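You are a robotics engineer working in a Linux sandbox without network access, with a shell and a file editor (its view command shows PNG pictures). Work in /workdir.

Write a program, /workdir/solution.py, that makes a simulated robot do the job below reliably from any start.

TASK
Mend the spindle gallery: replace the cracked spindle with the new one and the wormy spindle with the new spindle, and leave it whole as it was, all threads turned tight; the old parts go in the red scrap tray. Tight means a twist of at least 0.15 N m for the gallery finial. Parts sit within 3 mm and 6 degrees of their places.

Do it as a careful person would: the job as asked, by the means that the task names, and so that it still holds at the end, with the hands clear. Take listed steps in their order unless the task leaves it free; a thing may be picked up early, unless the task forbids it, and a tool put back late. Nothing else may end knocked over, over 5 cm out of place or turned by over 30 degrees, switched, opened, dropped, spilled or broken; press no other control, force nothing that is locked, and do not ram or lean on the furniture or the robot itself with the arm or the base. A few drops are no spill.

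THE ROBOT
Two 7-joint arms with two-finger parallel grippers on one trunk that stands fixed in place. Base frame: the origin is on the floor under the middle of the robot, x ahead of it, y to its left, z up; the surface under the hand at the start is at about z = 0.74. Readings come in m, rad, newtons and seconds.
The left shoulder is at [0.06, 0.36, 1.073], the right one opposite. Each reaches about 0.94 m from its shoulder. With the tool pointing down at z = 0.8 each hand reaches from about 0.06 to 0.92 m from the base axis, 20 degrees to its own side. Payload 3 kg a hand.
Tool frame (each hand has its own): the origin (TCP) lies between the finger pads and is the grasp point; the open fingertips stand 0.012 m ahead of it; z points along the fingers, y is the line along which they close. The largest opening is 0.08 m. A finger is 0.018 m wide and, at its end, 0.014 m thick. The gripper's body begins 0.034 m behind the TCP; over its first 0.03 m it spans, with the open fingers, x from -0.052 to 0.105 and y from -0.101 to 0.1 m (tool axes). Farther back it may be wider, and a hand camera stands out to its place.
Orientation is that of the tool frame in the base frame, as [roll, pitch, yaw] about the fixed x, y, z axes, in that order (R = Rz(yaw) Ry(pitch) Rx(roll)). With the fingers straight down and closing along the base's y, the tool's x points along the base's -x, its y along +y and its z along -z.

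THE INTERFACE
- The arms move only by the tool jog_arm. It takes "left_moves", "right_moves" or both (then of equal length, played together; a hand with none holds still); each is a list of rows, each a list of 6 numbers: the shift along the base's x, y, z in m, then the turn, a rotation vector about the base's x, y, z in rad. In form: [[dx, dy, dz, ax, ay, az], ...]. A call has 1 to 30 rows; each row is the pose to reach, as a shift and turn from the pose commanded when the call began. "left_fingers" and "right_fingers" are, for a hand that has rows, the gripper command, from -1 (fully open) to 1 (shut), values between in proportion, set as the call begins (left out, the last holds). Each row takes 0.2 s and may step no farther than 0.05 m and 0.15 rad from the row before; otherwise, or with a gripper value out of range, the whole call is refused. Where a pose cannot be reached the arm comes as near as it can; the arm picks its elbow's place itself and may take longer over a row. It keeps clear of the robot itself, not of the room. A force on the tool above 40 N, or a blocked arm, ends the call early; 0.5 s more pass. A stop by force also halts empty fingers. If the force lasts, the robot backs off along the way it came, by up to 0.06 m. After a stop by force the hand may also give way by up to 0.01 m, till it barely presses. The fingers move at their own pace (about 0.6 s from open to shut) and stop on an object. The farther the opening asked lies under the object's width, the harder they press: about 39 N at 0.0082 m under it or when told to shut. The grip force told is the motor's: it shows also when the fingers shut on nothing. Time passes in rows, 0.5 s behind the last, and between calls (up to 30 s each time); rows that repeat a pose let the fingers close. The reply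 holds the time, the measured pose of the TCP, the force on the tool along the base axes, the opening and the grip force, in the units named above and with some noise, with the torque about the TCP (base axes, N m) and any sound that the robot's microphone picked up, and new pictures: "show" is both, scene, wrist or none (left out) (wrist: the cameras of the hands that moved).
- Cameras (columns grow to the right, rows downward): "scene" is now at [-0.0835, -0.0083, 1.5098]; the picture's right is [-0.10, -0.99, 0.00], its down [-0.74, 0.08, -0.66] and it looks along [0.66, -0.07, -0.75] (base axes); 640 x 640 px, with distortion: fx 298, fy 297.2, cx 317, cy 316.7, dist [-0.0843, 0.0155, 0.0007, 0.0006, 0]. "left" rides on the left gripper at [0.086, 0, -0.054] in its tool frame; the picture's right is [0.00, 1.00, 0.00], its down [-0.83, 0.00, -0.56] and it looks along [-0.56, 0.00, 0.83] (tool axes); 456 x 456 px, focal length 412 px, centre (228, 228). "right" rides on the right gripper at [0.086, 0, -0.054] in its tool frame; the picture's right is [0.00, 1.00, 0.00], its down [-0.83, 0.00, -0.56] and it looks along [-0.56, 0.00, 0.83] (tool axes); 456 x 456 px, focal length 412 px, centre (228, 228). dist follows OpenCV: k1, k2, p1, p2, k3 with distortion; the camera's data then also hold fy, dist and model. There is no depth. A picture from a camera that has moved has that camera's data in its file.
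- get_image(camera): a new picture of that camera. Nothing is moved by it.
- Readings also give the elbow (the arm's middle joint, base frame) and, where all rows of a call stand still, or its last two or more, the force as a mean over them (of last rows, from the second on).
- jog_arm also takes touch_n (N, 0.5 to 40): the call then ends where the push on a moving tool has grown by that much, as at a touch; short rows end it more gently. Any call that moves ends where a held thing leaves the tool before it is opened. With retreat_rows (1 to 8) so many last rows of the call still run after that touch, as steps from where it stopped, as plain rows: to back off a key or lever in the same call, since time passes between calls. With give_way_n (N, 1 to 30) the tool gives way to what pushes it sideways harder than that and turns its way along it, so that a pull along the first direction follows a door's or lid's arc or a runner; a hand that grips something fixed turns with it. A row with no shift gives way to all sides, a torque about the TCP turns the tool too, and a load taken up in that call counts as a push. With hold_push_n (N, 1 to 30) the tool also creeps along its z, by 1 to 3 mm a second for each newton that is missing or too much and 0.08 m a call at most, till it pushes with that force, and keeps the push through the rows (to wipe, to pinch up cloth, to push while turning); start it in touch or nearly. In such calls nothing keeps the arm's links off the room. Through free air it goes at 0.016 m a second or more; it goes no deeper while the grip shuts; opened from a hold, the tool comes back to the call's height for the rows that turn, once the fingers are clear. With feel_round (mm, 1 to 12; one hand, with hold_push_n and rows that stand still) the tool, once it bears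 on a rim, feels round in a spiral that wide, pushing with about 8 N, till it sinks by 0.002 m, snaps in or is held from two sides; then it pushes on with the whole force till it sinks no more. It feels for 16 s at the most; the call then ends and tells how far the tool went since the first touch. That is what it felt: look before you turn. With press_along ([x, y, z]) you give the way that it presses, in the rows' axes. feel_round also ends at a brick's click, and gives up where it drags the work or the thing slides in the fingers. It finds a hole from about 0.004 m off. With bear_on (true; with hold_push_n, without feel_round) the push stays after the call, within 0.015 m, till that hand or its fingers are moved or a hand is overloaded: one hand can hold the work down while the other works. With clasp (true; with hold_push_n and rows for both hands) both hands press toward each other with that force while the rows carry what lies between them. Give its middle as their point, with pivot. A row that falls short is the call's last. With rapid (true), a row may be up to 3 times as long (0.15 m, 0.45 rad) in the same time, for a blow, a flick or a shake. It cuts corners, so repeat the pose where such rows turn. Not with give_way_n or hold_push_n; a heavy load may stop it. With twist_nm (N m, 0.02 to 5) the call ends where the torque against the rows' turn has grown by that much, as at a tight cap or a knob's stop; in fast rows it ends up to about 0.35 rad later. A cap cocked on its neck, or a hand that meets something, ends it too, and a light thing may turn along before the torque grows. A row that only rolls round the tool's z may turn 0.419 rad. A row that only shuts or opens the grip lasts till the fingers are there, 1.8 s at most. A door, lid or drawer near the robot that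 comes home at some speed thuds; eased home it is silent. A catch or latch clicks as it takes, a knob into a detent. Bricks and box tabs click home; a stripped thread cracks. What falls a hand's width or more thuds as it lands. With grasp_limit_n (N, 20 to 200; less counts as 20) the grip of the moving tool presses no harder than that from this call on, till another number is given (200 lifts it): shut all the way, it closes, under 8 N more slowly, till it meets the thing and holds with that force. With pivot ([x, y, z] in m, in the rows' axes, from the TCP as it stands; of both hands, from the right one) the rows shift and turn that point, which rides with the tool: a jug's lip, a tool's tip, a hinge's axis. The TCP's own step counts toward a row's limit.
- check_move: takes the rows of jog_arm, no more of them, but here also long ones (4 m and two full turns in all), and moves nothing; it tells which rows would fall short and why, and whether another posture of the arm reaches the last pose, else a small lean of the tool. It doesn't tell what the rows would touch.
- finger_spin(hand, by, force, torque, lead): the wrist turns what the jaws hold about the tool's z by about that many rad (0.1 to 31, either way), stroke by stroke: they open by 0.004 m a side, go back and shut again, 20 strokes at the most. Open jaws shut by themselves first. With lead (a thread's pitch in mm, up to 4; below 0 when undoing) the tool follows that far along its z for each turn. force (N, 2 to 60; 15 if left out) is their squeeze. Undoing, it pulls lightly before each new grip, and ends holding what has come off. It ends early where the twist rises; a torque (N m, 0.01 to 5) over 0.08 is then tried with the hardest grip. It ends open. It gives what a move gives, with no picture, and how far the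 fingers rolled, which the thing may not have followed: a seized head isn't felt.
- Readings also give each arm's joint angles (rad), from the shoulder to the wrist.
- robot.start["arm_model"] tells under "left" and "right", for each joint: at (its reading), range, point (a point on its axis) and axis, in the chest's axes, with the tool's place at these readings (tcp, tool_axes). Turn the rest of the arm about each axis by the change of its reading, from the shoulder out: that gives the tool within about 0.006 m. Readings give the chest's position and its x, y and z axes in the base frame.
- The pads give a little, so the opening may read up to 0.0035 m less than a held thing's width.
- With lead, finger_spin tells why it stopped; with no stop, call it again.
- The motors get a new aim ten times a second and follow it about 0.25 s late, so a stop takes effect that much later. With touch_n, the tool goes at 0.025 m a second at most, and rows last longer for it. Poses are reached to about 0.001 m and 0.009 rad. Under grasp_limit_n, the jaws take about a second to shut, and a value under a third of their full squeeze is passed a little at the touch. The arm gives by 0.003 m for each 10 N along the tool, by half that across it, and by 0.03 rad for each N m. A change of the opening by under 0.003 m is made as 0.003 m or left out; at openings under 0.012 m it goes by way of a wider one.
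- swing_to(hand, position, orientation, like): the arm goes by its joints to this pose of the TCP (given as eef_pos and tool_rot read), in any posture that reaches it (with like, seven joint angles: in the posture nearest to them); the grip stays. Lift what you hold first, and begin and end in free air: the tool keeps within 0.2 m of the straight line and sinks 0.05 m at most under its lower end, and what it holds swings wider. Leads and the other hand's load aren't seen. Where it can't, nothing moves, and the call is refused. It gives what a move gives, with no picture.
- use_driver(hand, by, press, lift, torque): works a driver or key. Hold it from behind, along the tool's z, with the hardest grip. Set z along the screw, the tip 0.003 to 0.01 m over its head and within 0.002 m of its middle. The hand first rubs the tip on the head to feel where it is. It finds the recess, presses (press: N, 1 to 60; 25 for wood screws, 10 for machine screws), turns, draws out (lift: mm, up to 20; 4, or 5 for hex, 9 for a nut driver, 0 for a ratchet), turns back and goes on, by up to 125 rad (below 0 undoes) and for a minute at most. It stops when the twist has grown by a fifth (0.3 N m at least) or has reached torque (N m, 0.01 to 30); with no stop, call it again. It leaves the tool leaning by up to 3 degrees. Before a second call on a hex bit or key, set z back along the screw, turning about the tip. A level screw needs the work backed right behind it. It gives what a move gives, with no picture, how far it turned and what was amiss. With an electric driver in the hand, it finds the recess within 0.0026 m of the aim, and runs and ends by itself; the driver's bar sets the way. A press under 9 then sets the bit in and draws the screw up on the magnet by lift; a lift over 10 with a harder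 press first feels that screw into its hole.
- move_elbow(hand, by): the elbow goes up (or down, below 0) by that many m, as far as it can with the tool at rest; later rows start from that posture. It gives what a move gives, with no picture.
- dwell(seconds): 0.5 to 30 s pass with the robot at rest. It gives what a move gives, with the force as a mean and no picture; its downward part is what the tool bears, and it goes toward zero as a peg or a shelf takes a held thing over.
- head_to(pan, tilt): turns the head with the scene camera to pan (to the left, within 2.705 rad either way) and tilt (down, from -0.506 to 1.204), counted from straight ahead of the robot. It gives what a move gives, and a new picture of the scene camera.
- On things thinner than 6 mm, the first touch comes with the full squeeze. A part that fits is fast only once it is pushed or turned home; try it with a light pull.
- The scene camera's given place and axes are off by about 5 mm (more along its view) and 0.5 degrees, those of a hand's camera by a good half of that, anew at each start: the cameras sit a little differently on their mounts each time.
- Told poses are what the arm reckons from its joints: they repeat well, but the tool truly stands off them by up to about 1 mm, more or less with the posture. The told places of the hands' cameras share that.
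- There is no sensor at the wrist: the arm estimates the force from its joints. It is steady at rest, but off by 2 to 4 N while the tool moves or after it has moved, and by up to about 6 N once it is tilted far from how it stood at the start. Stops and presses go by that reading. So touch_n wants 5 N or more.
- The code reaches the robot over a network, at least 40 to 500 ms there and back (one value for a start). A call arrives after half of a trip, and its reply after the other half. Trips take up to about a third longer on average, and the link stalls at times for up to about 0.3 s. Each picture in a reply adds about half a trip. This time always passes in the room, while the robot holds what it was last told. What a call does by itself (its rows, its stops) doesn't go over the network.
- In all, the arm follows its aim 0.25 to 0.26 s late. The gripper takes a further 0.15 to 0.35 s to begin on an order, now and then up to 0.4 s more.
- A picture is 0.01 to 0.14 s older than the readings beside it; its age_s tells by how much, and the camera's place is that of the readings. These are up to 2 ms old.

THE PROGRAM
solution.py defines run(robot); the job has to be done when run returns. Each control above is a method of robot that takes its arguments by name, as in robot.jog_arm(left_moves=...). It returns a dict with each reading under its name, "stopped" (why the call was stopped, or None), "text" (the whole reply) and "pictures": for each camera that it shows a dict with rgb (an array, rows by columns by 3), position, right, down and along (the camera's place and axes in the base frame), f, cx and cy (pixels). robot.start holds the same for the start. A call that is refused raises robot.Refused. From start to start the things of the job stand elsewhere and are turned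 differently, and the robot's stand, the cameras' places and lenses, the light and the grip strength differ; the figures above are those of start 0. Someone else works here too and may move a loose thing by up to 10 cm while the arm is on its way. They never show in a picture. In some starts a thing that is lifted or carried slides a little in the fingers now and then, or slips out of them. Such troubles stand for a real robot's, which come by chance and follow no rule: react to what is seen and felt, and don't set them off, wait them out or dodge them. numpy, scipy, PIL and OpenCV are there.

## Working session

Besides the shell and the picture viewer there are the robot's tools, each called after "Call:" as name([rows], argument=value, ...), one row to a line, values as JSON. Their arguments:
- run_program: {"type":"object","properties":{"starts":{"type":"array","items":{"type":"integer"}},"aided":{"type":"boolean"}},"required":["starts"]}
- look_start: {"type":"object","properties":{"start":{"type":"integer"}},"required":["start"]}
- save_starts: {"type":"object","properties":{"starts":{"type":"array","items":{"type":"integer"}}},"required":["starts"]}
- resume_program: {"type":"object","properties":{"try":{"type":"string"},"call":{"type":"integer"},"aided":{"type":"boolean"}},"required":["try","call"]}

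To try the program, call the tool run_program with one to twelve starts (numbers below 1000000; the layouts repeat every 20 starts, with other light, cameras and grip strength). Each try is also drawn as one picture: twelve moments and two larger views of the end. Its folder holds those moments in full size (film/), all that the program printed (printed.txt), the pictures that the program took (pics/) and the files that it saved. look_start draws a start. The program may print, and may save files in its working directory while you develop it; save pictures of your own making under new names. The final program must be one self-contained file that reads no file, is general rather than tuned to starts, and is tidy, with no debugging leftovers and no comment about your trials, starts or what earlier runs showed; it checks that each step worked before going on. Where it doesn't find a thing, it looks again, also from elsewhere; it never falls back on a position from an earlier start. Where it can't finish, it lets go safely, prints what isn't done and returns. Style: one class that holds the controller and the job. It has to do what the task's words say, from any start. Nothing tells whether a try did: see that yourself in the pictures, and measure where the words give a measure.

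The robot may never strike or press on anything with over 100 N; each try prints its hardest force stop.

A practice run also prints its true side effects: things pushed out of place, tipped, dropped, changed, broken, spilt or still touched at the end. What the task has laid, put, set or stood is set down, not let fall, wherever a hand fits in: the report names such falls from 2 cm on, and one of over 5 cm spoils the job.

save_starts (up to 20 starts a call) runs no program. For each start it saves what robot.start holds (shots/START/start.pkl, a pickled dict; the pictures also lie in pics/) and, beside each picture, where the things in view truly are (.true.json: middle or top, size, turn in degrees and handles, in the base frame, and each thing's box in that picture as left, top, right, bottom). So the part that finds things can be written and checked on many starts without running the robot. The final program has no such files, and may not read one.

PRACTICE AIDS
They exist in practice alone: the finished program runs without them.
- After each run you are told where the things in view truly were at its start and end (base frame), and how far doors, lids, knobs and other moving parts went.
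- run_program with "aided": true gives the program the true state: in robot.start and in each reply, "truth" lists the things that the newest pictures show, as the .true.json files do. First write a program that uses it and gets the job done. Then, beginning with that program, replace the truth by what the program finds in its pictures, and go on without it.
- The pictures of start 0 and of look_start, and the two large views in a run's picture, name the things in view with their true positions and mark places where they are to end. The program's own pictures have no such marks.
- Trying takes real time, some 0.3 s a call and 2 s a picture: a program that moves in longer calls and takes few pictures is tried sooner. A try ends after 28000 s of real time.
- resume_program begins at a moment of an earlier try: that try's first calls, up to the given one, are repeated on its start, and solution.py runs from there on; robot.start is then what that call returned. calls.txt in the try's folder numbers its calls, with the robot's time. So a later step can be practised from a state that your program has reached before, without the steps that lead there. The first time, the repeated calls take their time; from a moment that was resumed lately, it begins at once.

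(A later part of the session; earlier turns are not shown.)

View /workdir/pics/all_scene.png

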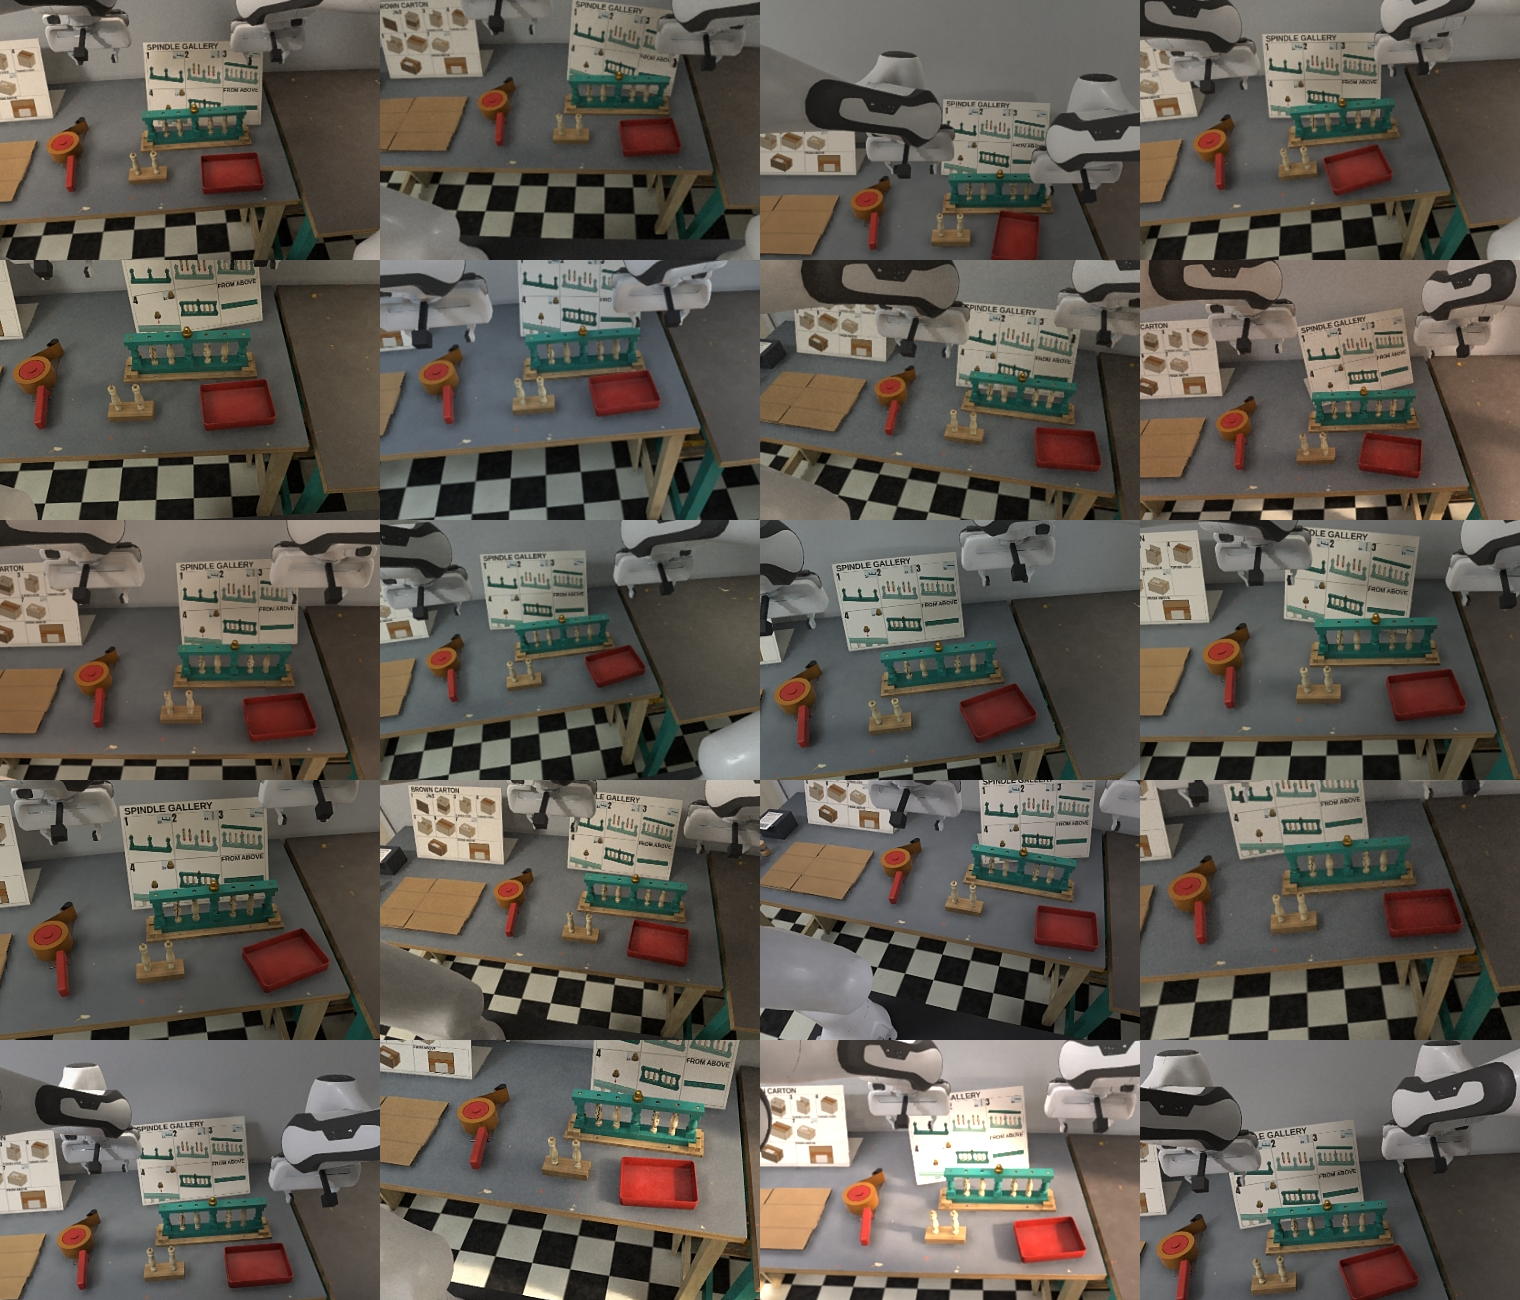

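View /workdir/pics/s0.png

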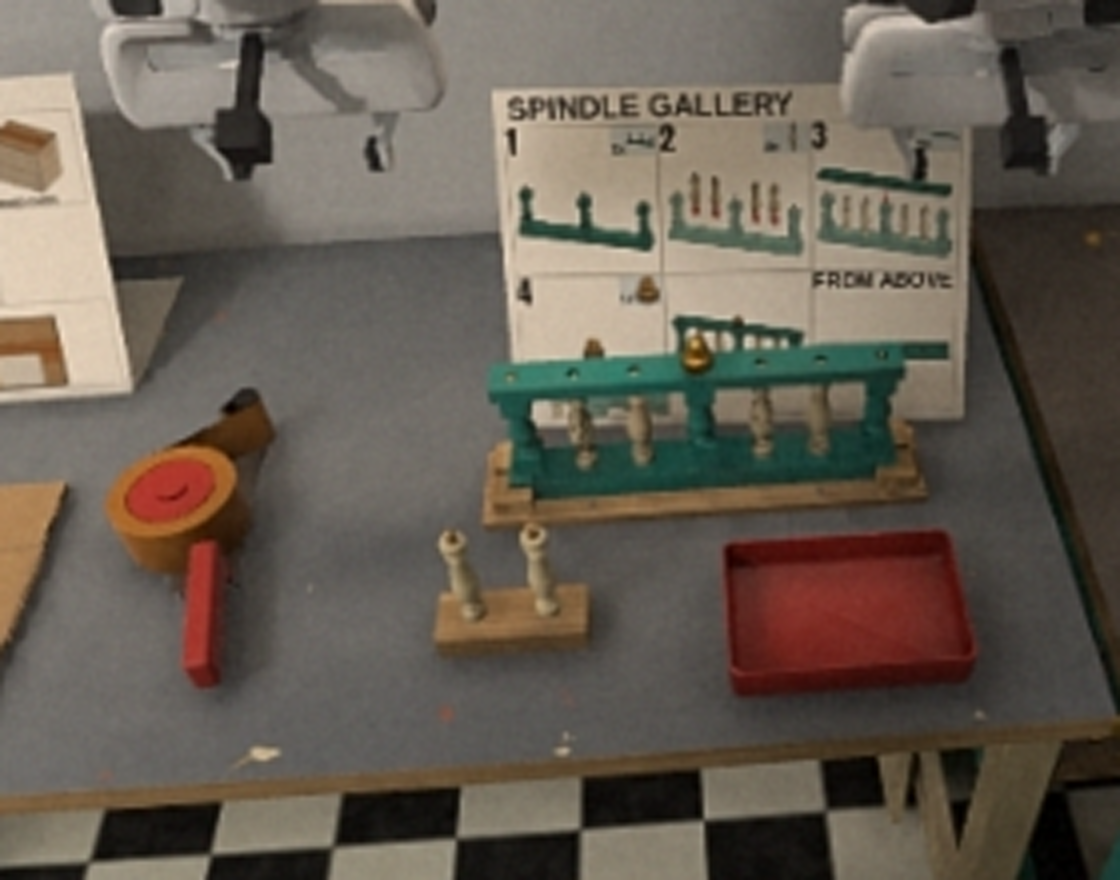

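```bash
mkdir -p /workdir/dev; cd /workdir; cat > dev/base.py <<'EOF'
import numpy as np, cv2, pickle
from scipy.spatial.transform import Rotation as Rot

def tool_R(yaw=0.0, lean=0.0):
    """fingers down; yaw 0: camera on the robot's side; lean>0 tips the fingers away from the camera side"""
    R0 = np.diag([-1.0, 1.0, -1.0])
    return Rot.from_euler('z', yaw).as_matrix() @ Rot.from_euler('y', -lean).as_matrix() @ R0

class Ctl:
    def __init__(self, robot):
        self.robot = robot
        self.last = robot.start
    def pos(self, h): return np.array(self.last[h + '_eef_pos'], float)
    def rot(self, h): return Rot.from_euler('xyz', self.last[h + '_tool_rot']).as_matrix()
    def call(self, name, **kw):
        r = getattr(self.robot, name)(**kw)
        if 'left_eef_pos' in r: self.last = r
        return r
    def say(self, h, tag=''):
        r = self.last
        print(tag, 't', r['time'], h, r[h+'_eef_pos'], r[h+'_tool_rot'], 'F', r[h+'_ft_force'], 'T', r[h+'_torque'], 'open', r[h+'_opening'], r[h+'_gripper_force'], 'stop', r['stopped'])
    def move(self, h, p=None, R=None, step=0.04, astep=0.13, fingers=None, hold=0, **kw):
        p0, R0 = self.pos(h), self.rot(h)
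        d = np.zeros(3) if p is None else np.array(p) - p0
        a = np.zeros(3) if R is None else Rot.from_matrix(R @ R0.T).as_rotvec()
        n = int(max(1, np.ceil(np.linalg.norm(d) / step), np.ceil(np.linalg.norm(a) / astep)))
        if n + hold > 30:
            self.move(h, p0 + d / 2, Rot.from_rotvec(a / 2).as_matrix() @ R0, step, astep, fingers, **kw)
            if self.last['stopped']: return self.last
            return self.move(h, p, R, step, astep, fingers, hold, **kw)
        rows = [[float(v) for v in np.r_[d, a] * min(1, (i + 1) / n)] for i in range(n + hold)]
        kw[h + '_moves'] = rows
        if fingers is not None: kw[h + '_fingers'] = fingers
        return self.call('jog_arm', **kw)
    def pic(self, cam):
        return self.robot.get_image(camera=cam)['pictures'][cam]
    def view(self, h, target, dist, yaw, lean):
        R = tool_R(yaw, lean)
        along = R @ np.array([-0.561, 0, 0.828])
        p = np.array(target) - dist * along - R @ np.array([0.086, 0, -0.054])
        return p, R
EOF
cat dev/base.py > solution.py; cat >> solution.py <<'EOF'

def run(robot):
    c = Ctl(robot)
    G = np.array([0.67, -0.005, 0.82])
    c.move('left', [0.45, 0.40, 1.10]); c.say('left')
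    c.move('right', [0.5, -0.1, 1.06]); c.say('right')
    for tgt, dist, yaw, lean in [(G, 0.42, 0, 0.3), (G+[0,-0.08,0], 0.22, 0, 0.5), (G+[0,0.075,0], 0.22, 0, 0.5), (G+[0,0,0.06], 0.2, 0, 0.5),
          (G+[0,0,0.06], 0.2, 0, 0), (G+[0,-0.11,0.056], 0.2, 0, -0.4),(G+[0,0.11,0.056], 0.2, 0, -0.4), ([0.515,0.155,0.81], 0.25, 0, 0.5), ([0.515,0.155,0.81], 0.25, 0, 0.0), ([0.70,0.0,0.85], 0.4, 1.57, 0.3)]:
        p, R = c.view('right', tgt, dist, yaw, lean)
        print(p)
        c.move('right', np.r_[c.pos('right')[:2], max(c.pos('right')[2], 0.98)])
        c.move('right', np.r_[p[:2], max(p[2], 0.98)], R)
        r = c.move('right', p, R, show='wrist'); c.say('right')
    print(r['text'])
    c.move('right', [0.45, -0.40, 1.10], tool_R())
    r = c.call('head_to', pan=0.0, tilt=0.75)
    print(r['text'])
EOF
```

```text
(no output)
```

Call:
run_program(starts=[0], aided=true)

```text
start 0: the program ran to its end; ended at 50 s after 34 calls; force stops 0; side effects: none; picture: runs/002_start0/film.png
truly, at the start (base frame, m): spindle middle [0.515, 0.185, 0.808], turned -90.0 degrees; spindle middle [0.67, 0.047, 0.818], turned -90.0 degrees; spindle middle [0.515, 0.125, 0.808], turned -90.0 degrees; spindle middle [0.67, -0.107, 0.818], turned -90.0 degrees; top rail middle [0.67, -0.005, 0.869], turned -90.0 degrees; gallery finial middle [0.67, -0.005, 0.891], turned -90.0 degrees; cracked spindle middle [0.67, 0.097, 0.818], turned -90.0 degrees; wormy spindle middle [0.67, -0.057, 0.818], turned -90.0 degrees; scrap tray top [0.497, -0.109, 0.744], turned -90.0 degrees; spindle gallery leaflet middle [0.837, -0.047, 0.873], turned -93.0 degrees; gallery base middle [0.67, -0.005, 0.817], turned -90.0 degrees; red scrap tray middle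 [0.497, -0.109, 0.757], turned -90.0 degrees; red tape gun middle [0.614, 0.434, 0.769], turned 10.0 degrees
truly, at the end (base frame, m): spindle middle [0.515, 0.185, 0.808], turned -90.0 degrees; spindle middle [0.67, 0.047, 0.818], turned -90.0 degrees; spindle middle [0.515, 0.125, 0.808], turned -90.0 degrees; spindle middle [0.67, -0.107, 0.818], turned -90.0 degrees; top rail middle [0.67, -0.005, 0.869], turned -90.0 degrees; gallery finial middle [0.67, -0.005, 0.891], turned -90.0 degrees; cracked spindle middle [0.67, 0.097, 0.818], turned -90.0 degrees; wormy spindle middle [0.67, -0.057, 0.818], turned -90.0 degrees; scrap tray top [0.497, -0.109, 0.744], turned -90.0 degrees; red tape gun middle [0.614, 0.434, 0.769], turned 10.0 degrees; brown carton right bottom flap middle [0.492, 0.655, 0.745], turned to -0.0 degrees (shut 90.0, open 0.0)
truly, parts that move: brown carton right bottom flap turns from 90 (shut) to 0 (open) degrees: -0 at the start, -0 to -0 on the way, -0 at the end
0.9916]
 t 22.8 right [0.6433, -0.005, 0.9919] [3.14, 0.002, 3.138] F [3.3, -0.6, -1.4] T [0.15, 0.27, 0.06] open 0.0801 0.0 stop None
[ 0.68932729 -0.115       0.98899317]
 t 26.6 right [0.6889, -0.1149, 0.9887] [-3.138, -0.396, -3.142] F [1.1, 2.4, -2.7] T [-0.27, 0.2, -0.03] open 0.0801 0.1 stop None
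[0.68932729 0.105      0.98899317]
 t 30.4 right [0.6885, -0.0147, 0.989] [3.141, -0.401, 3.141] F [1.6, -0.1, -0.6] T [0.03, 0.12, 0.03] open 0.0801 0.1 stop None
[0.39403904 0.155      0.9182613 ]
 t 35.8 right [0.393, 0.1549, 0.9177] [3.142, 0.499, -3.136] F [-0.4, -1.0, 1.6] T [0.14, -0.16, 0.09] open 0.0801 0.0 stop None
[0.46075 0.155   0.963  ]
 t 39.8 right [0.4609, 0.1554, 0.9637] [-3.14, 0.0, 3.14] F [1.3, -1.1, -0.3] T [0.12, 0.0, 0.02] open 0.0801 0.0 stop None
[ 0.69982948 -0.2141367   1.07391928]
 t 45.2 right [0.6998, -0.2141, 1.0736] [-3.141, 0.295, -1.579] F [1.5, 0.1, -0.7] T [0.12, 0.09, 0.02] open 0.0801 0.0 stop None
time: 45.2
left_eef_pos: [0.4501, 0.3997, 1.1]
left_tool_rot: [-3.141, 0.0, 3.142]
left_ft_force: [-1.0, -0.3, 0.2]
left_torque: [-0.03, -0.1, 0.01]
left_opening: 0.0801
left_gripper_force: 0.1
left_joint angles: [0.0, -0.504, -0.091, 2.496, -0.049, 1.148, -0.059]
left_elbow: [-0.0211, 0.3672, 1.3889]
right_eef_pos: [0.6998, -0.2141, 1.0736]
right_tool_rot: [-3.141, 0.295, -1.579]
right_ft_force: [1.5, 0.1, -0.7]
right_torque: [0.12, 0.09, 0.02]
right_opening: 0.0801
right_gripper_force: 0.0
right_joint angles: [-0.239, 0.33, 0.447, 1.688, 0.166, 1.103, -1.45]
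right_elbow: [0.236, -0.366, 1.348]
right joints allow a turn about the tool's z of: [3.665, -2.793]
chest position: [-0.0001, 0.0001, 1.073]
chest axes: [[1.0, 0.0, 0.0], [0.0, 1.0, -0.0001], [0.0, 0.0001, 1.0]]
head pan, tilt: [-0.103, 0.843]
time: 50.1
left_eef_pos: [0.4501, 0.3996, 1.1]
left_tool_rot: [-3.141, 0.0, 3.142]
left_ft_force: [0.0, -1.2, 0.4]
left_torque: [0.23, 0.06, -0.09]
left_opening: 0.0801
left_gripper_force: 0.0
left_joint angles: [0.0, -0.504, -0.091, 2.496, -0.049, 1.148, -0.059]
left_elbow: [-0.0209, 0.368, 1.3889]
right_eef_pos: [0.4498, -0.4, 1.099]
right_tool_rot: [3.137, -0.003, -3.136]
right_ft_force: [1.7, -1.7, -1.8]
right_torque: [0.24, 0.11, -0.05]
right_opening: 0.0801
right_gripper_force: 0.1
right_joint angles: [-0.49, -0.532, 0.344, 2.492, 0.192, 1.168, -0.272]
right_elbow: [-0.01, -0.2912, 1.3848]
chest position: [-0.0001, -0.0, 1.073]
chest axes: [[1.0, 0.0, 0.0], [0.0, 1.0, 0.0], [0.0, 0.0, 1.0]]
head pan, tilt: [0.002, 0.752]
```

```bash
cd /workdir; ls runs/002_start0 runs/002_start0/pics runs/002_start0/film; cat runs/002_start0/calls.txt | cut -c1-200 | head -40; head -c 2500 runs/002_start0/printed.txt
cat > dev/mont.py <<'EOF'
import cv2, sys, glob, numpy as np
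def mont(files, out, cols=4, scale=1.0, rot=False):
    ims=[]
    for f in files:
        im=cv2.imread(f)
        if rot and 'scene' not in f: im=cv2.rotate(im,cv2.ROTATE_180)
        im=cv2.resize(im,(int(456*scale),int(456*scale)),interpolation=cv2.INTER_CUBIC)
        cv2.putText(im,f.split('/')[-1][:-4],(3,14),0,0.5,(0,255,255),1)
        ims.append(im)
    while len(ims)%cols: ims.append(np.zeros_like(ims[0]))
    cv2.imwrite(out,np.vstack([np.hstack(ims[i:i+cols]) for i in range(0,len(ims),cols)]))
if __name__=='__main__':
    mont(sys.argv[4:], sys.argv[1], int(sys.argv[2]), float(sys.argv[3]), True)
EOF
python3 dev/mont.py pics/m.png 4 1 runs/002_start0/pics/*.png
```

```text
runs/002_start0:
calls.txt
film
film.png
pics
printed.txt
solution.py

runs/002_start0/film:
00_0s.png
01_6s.png
02_11s.png
03_17s.png
04_23s.png
05_29s.png
06_29s.png
07_35s.png
08_40s.png
09_45s.png
10_50s.png
11_50s.png

runs/002_start0/pics:
000_left.json
000_left.png
000_right.json
000_right.png
000_scene.json
000_scene.png
006_right.json
006_right.png
009_right.json
009_right.png
013_right.json
013_right.png
017_right.json
017_right.png
020_right.json
020_right.png
024_right.json
024_right.png
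028_right.json
028_right.png
032_right.json
032_right.png
035_right.json
035_right.png
039_right.json
039_right.png
042_scene.json
042_scene.png
1 2.1 s jog_arm
2 3.8 s jog_arm
3 4.8 s jog_arm
4 6.2 s jog_arm
5 7.3 s jog_arm
6 8.4 s jog_arm
7 10.2 s jog_arm
8 11.5 s jog_arm
9 12.8 s jog_arm
10 14.4 s jog_arm
11 15.5 s jog_arm
12 16.9 s jog_arm
13 18.0 s jog_arm
14 19.0 s jog_arm
15 20.1 s jog_arm
16 21.8 s jog_arm
17 22.8 s jog_arm
18 23.9 s jog_arm
19 25.6 s jog_arm
20 26.6 s jog_arm
21 27.7 s jog_arm
22 29.4 s jog_arm
23 30.4 s jog_arm
24 31.5 s jog_arm
25 34.6 s jog_arm
26 35.8 s jog_arm
27 37.1 s jog_arm
28 38.8 s jog_arm
29 39.8 s jog_arm
30 40.9 s jog_arm
31 44.3 s jog_arm
32 45.2 s jog_arm
33 48.8 s jog_arm
34 50.1 s head_to
 t 2.1 left [0.4498, 0.3998, 1.0994] [-3.14, 0.002, 3.142] F [-0.5, -1.4, 0.2] T [0.13, -0.18, 0.03] open 0.0801 0.1 stop None
 t 3.8 right [0.4989, -0.1, 1.0604] [-3.14, 0.002, 3.141] F [2.2, -0.9, -1.5] T [0.24, 0.18, 0.12] open 0.0801 0.1 stop None
[ 0.44025054 -0.005       1.05642391]
 t 7.3 right [0.4404, -0.005, 1.0561] [3.14, 0.298, -3.135] F [1.4, -2.1, -1.7] T [0.18, -0.16, 0.06] open 0.0801 0.0 stop None
[ 0.57571768 -0.085       0.91453088]
 t 11.5 right [0.5757, -0.0856, 0.9139] [3.138, 0.504, 3.138] F [1.4, -1.2, 0.1] T [0.2, 0.04, 0.12] open 0.0801 0.1 stop None
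[0.57571768 0.07       0.91453088]
 t 15.5 right [0.5756, 0.0699, 0.9144] [3.14, 0.501, -3.138] F [1.3, 0.6, 1.2] T [0.0, 0.09, -0.02] open 0.0801 0.1 stop None
[ 0.59350345 -0.005       0.96537726]
 t 19.0 right [0.5937, -0.0054, 0.9654] [-3.133, 0.501, 3.14] F [2.1, -2.3, 0.1] T [0.34, -0.05, 0.17] open 0.0801 0.1 stop None
[ 0.6438 -0.005   0.9916]
 t 22.8 right [0.6433, -0.005, 0.9919] [3.14, 0.002, 3.138] F [3.3, -0.6, -1.4] T [0.15, 0.27, 0.06] open 0.0801 0.0 stop None
[ 0.68932729 -0.115       0.98899317]
 t 26.6 right [0.6889, -0.1149, 0.9887] [-3.138, -0.396, -3.142] F [1.1, 2.4, -2.7] T [-0.27, 0.2, -0.03] open 0.0801 0.1 stop None
[0.68932729 0.105      0.98899317]
 t 30.4 right [0.6885, -0.0147, 0.989] [3.141, -0.401, 3.141] F [1.6, -0.1, -0.6] T [0.03, 0.12, 0.03] open 0.0801 0.1 stop None
[0.39403904 0.155      0.9182613 ]
 t 35.8 right [0.393, 0.1549, 0.9177] [3.142, 0.499, -3.136] F [-0.4, -1.0, 1.6] T [0.14, -0.16, 0.09] open 0.0801 0.0 stop None
[0.46075 0.155   0.963  ]
 t 39.8 right [0.4609, 0.1554, 0.9637] [-3.14, 0.0, 3.14] F [1.3, -1.1, -0.3] T [0.12, 0.0, 0.02] open 0.0801 0.0 stop None
[ 0.69982948 -0.2141367   1.07391928]
 t 45.2 right [0.6998, -0.2141, 1.0736] [-3.141, 0.295, -1.579] F [1.5, 0.1, -0.7] T [0.12, 0.09, 0.02] open 0.0801 0.0 stop None
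time: 45.2
left_eef_pos: [0.4501, 0.3997, 1.1]
left_tool_rot: [-3.141, 0.0, 3.142]
left_ft_force: [-1.0, -0.3, 0.2]
left_torque: [-0.03, -0.1, 0.01]
left_opening: 0.0801
left_gripper_force: 0.1
left_joint angles: [0.0, -0.504, -0.091, 2.496, -0.049, 1.148, -0.059]
left_elbow: [-0.0211, 0.3672, 1.3889]
right_eef_pos: [0.6998, -0.2141, 1.0736]
right_tool_rot: [-3.141, 0.295, -1.579]
right_ft_force: [1.5, 0.1, -0.7]
right_torque: [0.12, 0.09, 0.02]
right_opening: 0.0801
right_gripper_force: 0.0
right_joint angles: [-0.239, 0.33, 0.447, 1.688, 0.166, 1.103, -1.45]
right_elbow: [0.236, -0.366, 1.348]
right joints allo
```

View /workdir/pics/m.png

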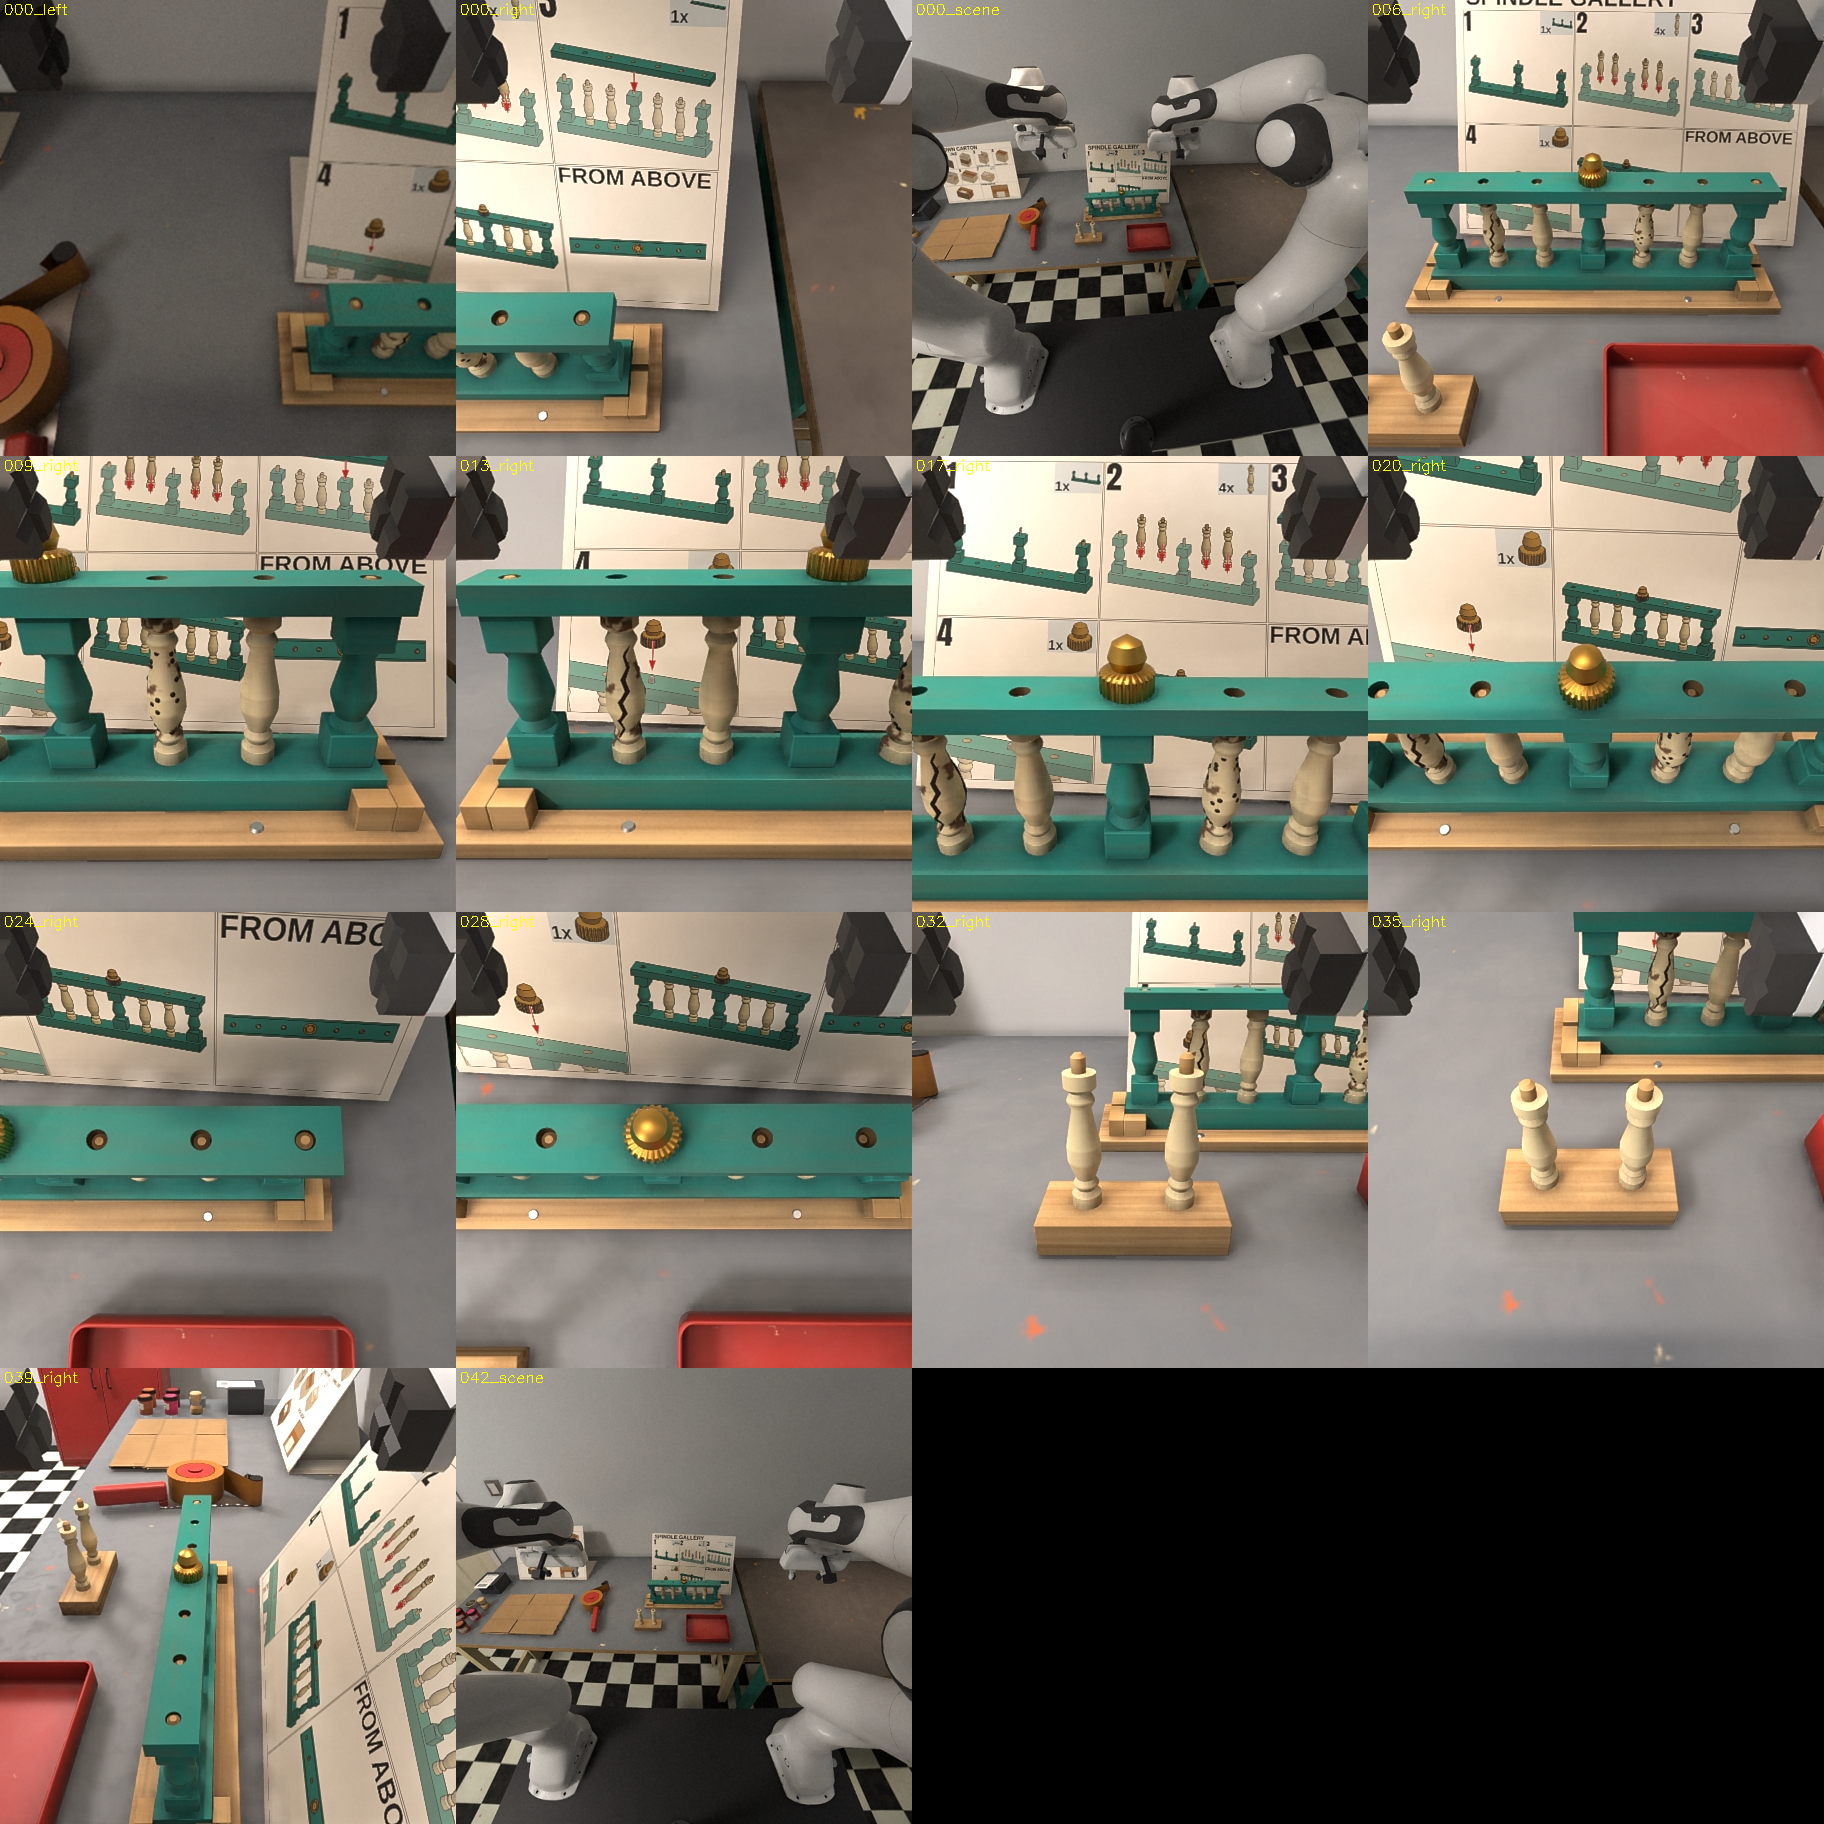

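```bash
cd /workdir; cat dev/base.py > solution.py; cat >> solution.py <<'EOF'

def brief(r):
    print('   |', ' | '.join(l for l in r['text'].split('\n') if not l.startswith(('left_','right_','chest','head','time'))), '| keys', [k for k in r if not k.startswith(('left_','right_','chest','head','time','text','pictures','truth','stopped'))])
def tr(r):
    for o in r.get('truth', []) if isinstance(r.get('truth'), list) else r.get('truth', {}).get('things', []):
        if any(k in o['name'] for k in ('finial','rail')): print('    ', o['name'], o['centre'], o['yaw'], o['tilt'])

def run(robot):
    c = Ctl(robot)
    h = 'right'
    G = np.array([0.67, -0.005, 0.0])
    c.move('left', [0.45, 0.40, 1.10]); c.say('left')
    c.move(h, G+[0,0,0.95], tool_R(), fingers=-0.2); c.move(h, G+[0,0,0.95], tool_R(), show='wrist'); c.say(h)
    r = c.move(h, G+[0,0,0.891], tool_R(), step=0.015, hold=2, show='wrist'); c.say(h); tr(r)
    for i in range(8):
        r = c.call('finger_spin', hand=h, by=-6.28, force=30, torque=0.6, lead=-1.5); c.say(h, 'spin'); brief(r)
        r = robot.get_image(camera=h); tr(r)
        if c.last[h+'_gripper_force'] > 3: break
    r = c.move(h, G+[0,0,0.95], step=0.01, show='both'); c.say(h); tr(r)
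EOF
```

```text
(no output)
```

Call:
run_program(starts=[0], aided=true)

```text
start 0: the program ran to its end; ended at 227 s after 19 calls; force stops 0; side effects: gallery finial is still touched; picture: runs/003_start0/film.png
truly, at the start (base frame, m): spindle middle [0.515, 0.185, 0.808], turned -90.0 degrees; spindle middle [0.67, 0.047, 0.818], turned -90.0 degrees; spindle middle [0.515, 0.125, 0.808], turned -90.0 degrees; spindle middle [0.67, -0.107, 0.818], turned -90.0 degrees; top rail middle [0.67, -0.005, 0.869], turned -90.0 degrees; gallery finial middle [0.67, -0.005, 0.891], turned -90.0 degrees; cracked spindle middle [0.67, 0.097, 0.818], turned -90.0 degrees; wormy spindle middle [0.67, -0.057, 0.818], turned -90.0 degrees; scrap tray top [0.497, -0.109, 0.744], turned -90.0 degrees; spindle gallery leaflet middle [0.837, -0.047, 0.873], turned -93.0 degrees; gallery base middle [0.67, -0.005, 0.817], turned -90.0 degrees; red scrap tray middle [0.497, -0.109, 0.757], turned -90.0 degrees; red tape gun middle [0.614, 0.434, 0.769], turned 10.0 degrees
truly, at the end (base frame, m): spindle middle [0.515, 0.185, 0.808], turned -90.0 degrees; spindle middle [0.669, 0.047, 0.818], turned -90.0 degrees; spindle middle [0.515, 0.125, 0.808], turned -90.0 degrees; spindle middle [0.669, -0.108, 0.818], turned -90.0 degrees; top rail middle [0.668, -0.005, 0.869], turned -90.0 degrees; gallery finial middle [0.671, -0.004, 0.95], turned 142.0 degrees; cracked spindle middle [0.669, 0.096, 0.818], turned -90.0 degrees; wormy spindle middle [0.669, -0.058, 0.818], turned -90.0 degrees; scrap tray top [0.497, -0.109, 0.744], turned -90.0 degrees; gallery base middle [0.669, -0.006, 0.817], turned -90.0 degrees; spindle gallery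 leaflet middle [0.837, -0.047, 0.873], turned -93.0 degrees; red scrap tray middle [0.497, -0.109, 0.757], turned -90.0 degrees; red tape gun middle [0.614, 0.434, 0.769], turned 10.0 degrees; brown carton right bottom flap middle [0.492, 0.655, 0.745], turned to -0.0 degrees (shut 90.0, open 0.0)
truly, parts that move: brown carton right bottom flap turns from 90 (shut) to 0 (open) degrees: -0 at the start, -0 to -0 on the way, -0 at the end
-0.005, 0.891] -90.0 0
spin t 32.9 right [0.6695, -0.0049, 0.8919] [3.141, -0.003, 0.002] F [1.3, -1.2, 0.2] T [0.17, 0.04, 0.02] open 0.0396 0.1 stop None
   | fingers rolled: -6.283 | strokes: 3 | keys ['fingers rolled', 'strokes']
     top rail [0.67, -0.005, 0.869] -90.0 0
     gallery finial [0.67, -0.005, 0.892] -90.0 0
spin t 67.2 right [0.6706, -0.0049, 0.8927] [-3.135, -0.005, 0.002] F [1.7, 0.4, -1.9] T [-0.02, 0.13, -0.01] open 0.0396 0.0 stop None
   | fingers rolled: -6.283 | strokes: 3 | keys ['fingers rolled', 'strokes']
     top rail [0.67, -0.005, 0.869] -90.0 0
     gallery finial [0.67, -0.005, 0.893] -89.0 0
spin t 101.8 right [0.6699, -0.0051, 0.8937] [-3.131, -0.003, -0.002] F [1.9, 0.2, -0.9] T [0.02, 0.03, -0.05] open 0.0396 0.0 stop None
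   | fingers rolled: -6.283 | strokes: 3 | keys ['fingers rolled', 'strokes']
     top rail [0.67, -0.005, 0.869] -90.0 0
     gallery finial [0.67, -0.005, 0.894] -89.0 0
spin t 136.3 right [0.6692, -0.0054, 0.8947] [-3.131, -0.002, -0.002] F [0.9, -0.5, -1.8] T [0.11, 0.0, 0.1] open 0.0396 0.0 stop None
   | fingers rolled: -6.283 | strokes: 3 | keys ['fingers rolled', 'strokes']
     top rail [0.669, -0.006, 0.869] -90.0 0
     gallery finial [0.669, -0.006, 0.895] -88.0 0
spin t 170.8 right [0.6693, -0.0055, 0.8965] [-3.135, 0.004, -0.007] F [1.9, 0.6, 0.7] T [-0.01, 0.09, 0.1] open 0.0403 0.1 stop None
   | fingers rolled: -6.283 | strokes: 3 | keys ['fingers rolled', 'strokes']
     top rail [0.669, -0.005, 0.869] -90.0 0
     gallery finial [0.669, -0.005, 0.896] -88.0 0
spin t 205.6 right [0.6694, -0.0055, 0.8976] [-3.138, 0.003, -0.007] F [0.6, 0.9, -1.4] T [-0.03, 0.05, -0.01] open 0.04 0.1 stop None
   | fingers rolled: -6.283 | strokes: 3 | keys ['fingers rolled', 'strokes']
     top rail [0.668, -0.005, 0.869] -90.0 0
     gallery finial [0.669, -0.005, 0.897] -98.0 0
spin t 224.5 right [0.6693, -0.0063, 0.9024] [-3.14, 0.0, 1.04] F [0.9, -0.3, -2.6] T [0.11, -0.06, -0.05] open 0.0253 26.7 stop it has come off its thread and is still held
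   | fingers rolled: -4.189 | strokes: 2 | stopped: it has come off its thread and is still held | keys ['fingers rolled', 'strokes']
     top rail [0.668, -0.005, 0.869] -90.0 0
     gallery finial [0.669, -0.006, 0.902] 142.0 1
 t 226.7 right [0.6709, -0.0048, 0.951] [-3.142, 0.0, 1.04] F [1.8, -0.4, -2.5] T [0.01, -0.05, -0.12] open 0.0251 38.1 stop None
     top rail [0.668, -0.005, 0.869] -90.0 0
     gallery finial [0.671, -0.005, 0.95] 142.0 1
```

```bash
cd /workdir; cat runs/003_start0/calls.txt | tr '\n' ';'; python3 dev/mont.py pics/m.png 4 1 $(ls runs/003_start0/pics/*right.png | tail -n 11| sed -n '1,3p;7,11p')
```

```text
1 2.1 s jog_arm;2 4.1 s jog_arm;3 5.0 s jog_arm;4 7.2 s jog_arm;5 32.9 s finger_spin;6 33.2 s get_image;7 67.2 s finger_spin;8 67.5 s get_image;9 101.8 s finger_spin;10 102.0 s get_image;11 136.3 s finger_spin;12 136.6 s get_image;13 170.8 s finger_spin;14 171.1 s get_image;15 205.6 s finger_spin;16 205.9 s get_image;17 224.5 s finger_spin;18 224.8 s get_image;19 226.7 s jog_arm;
```

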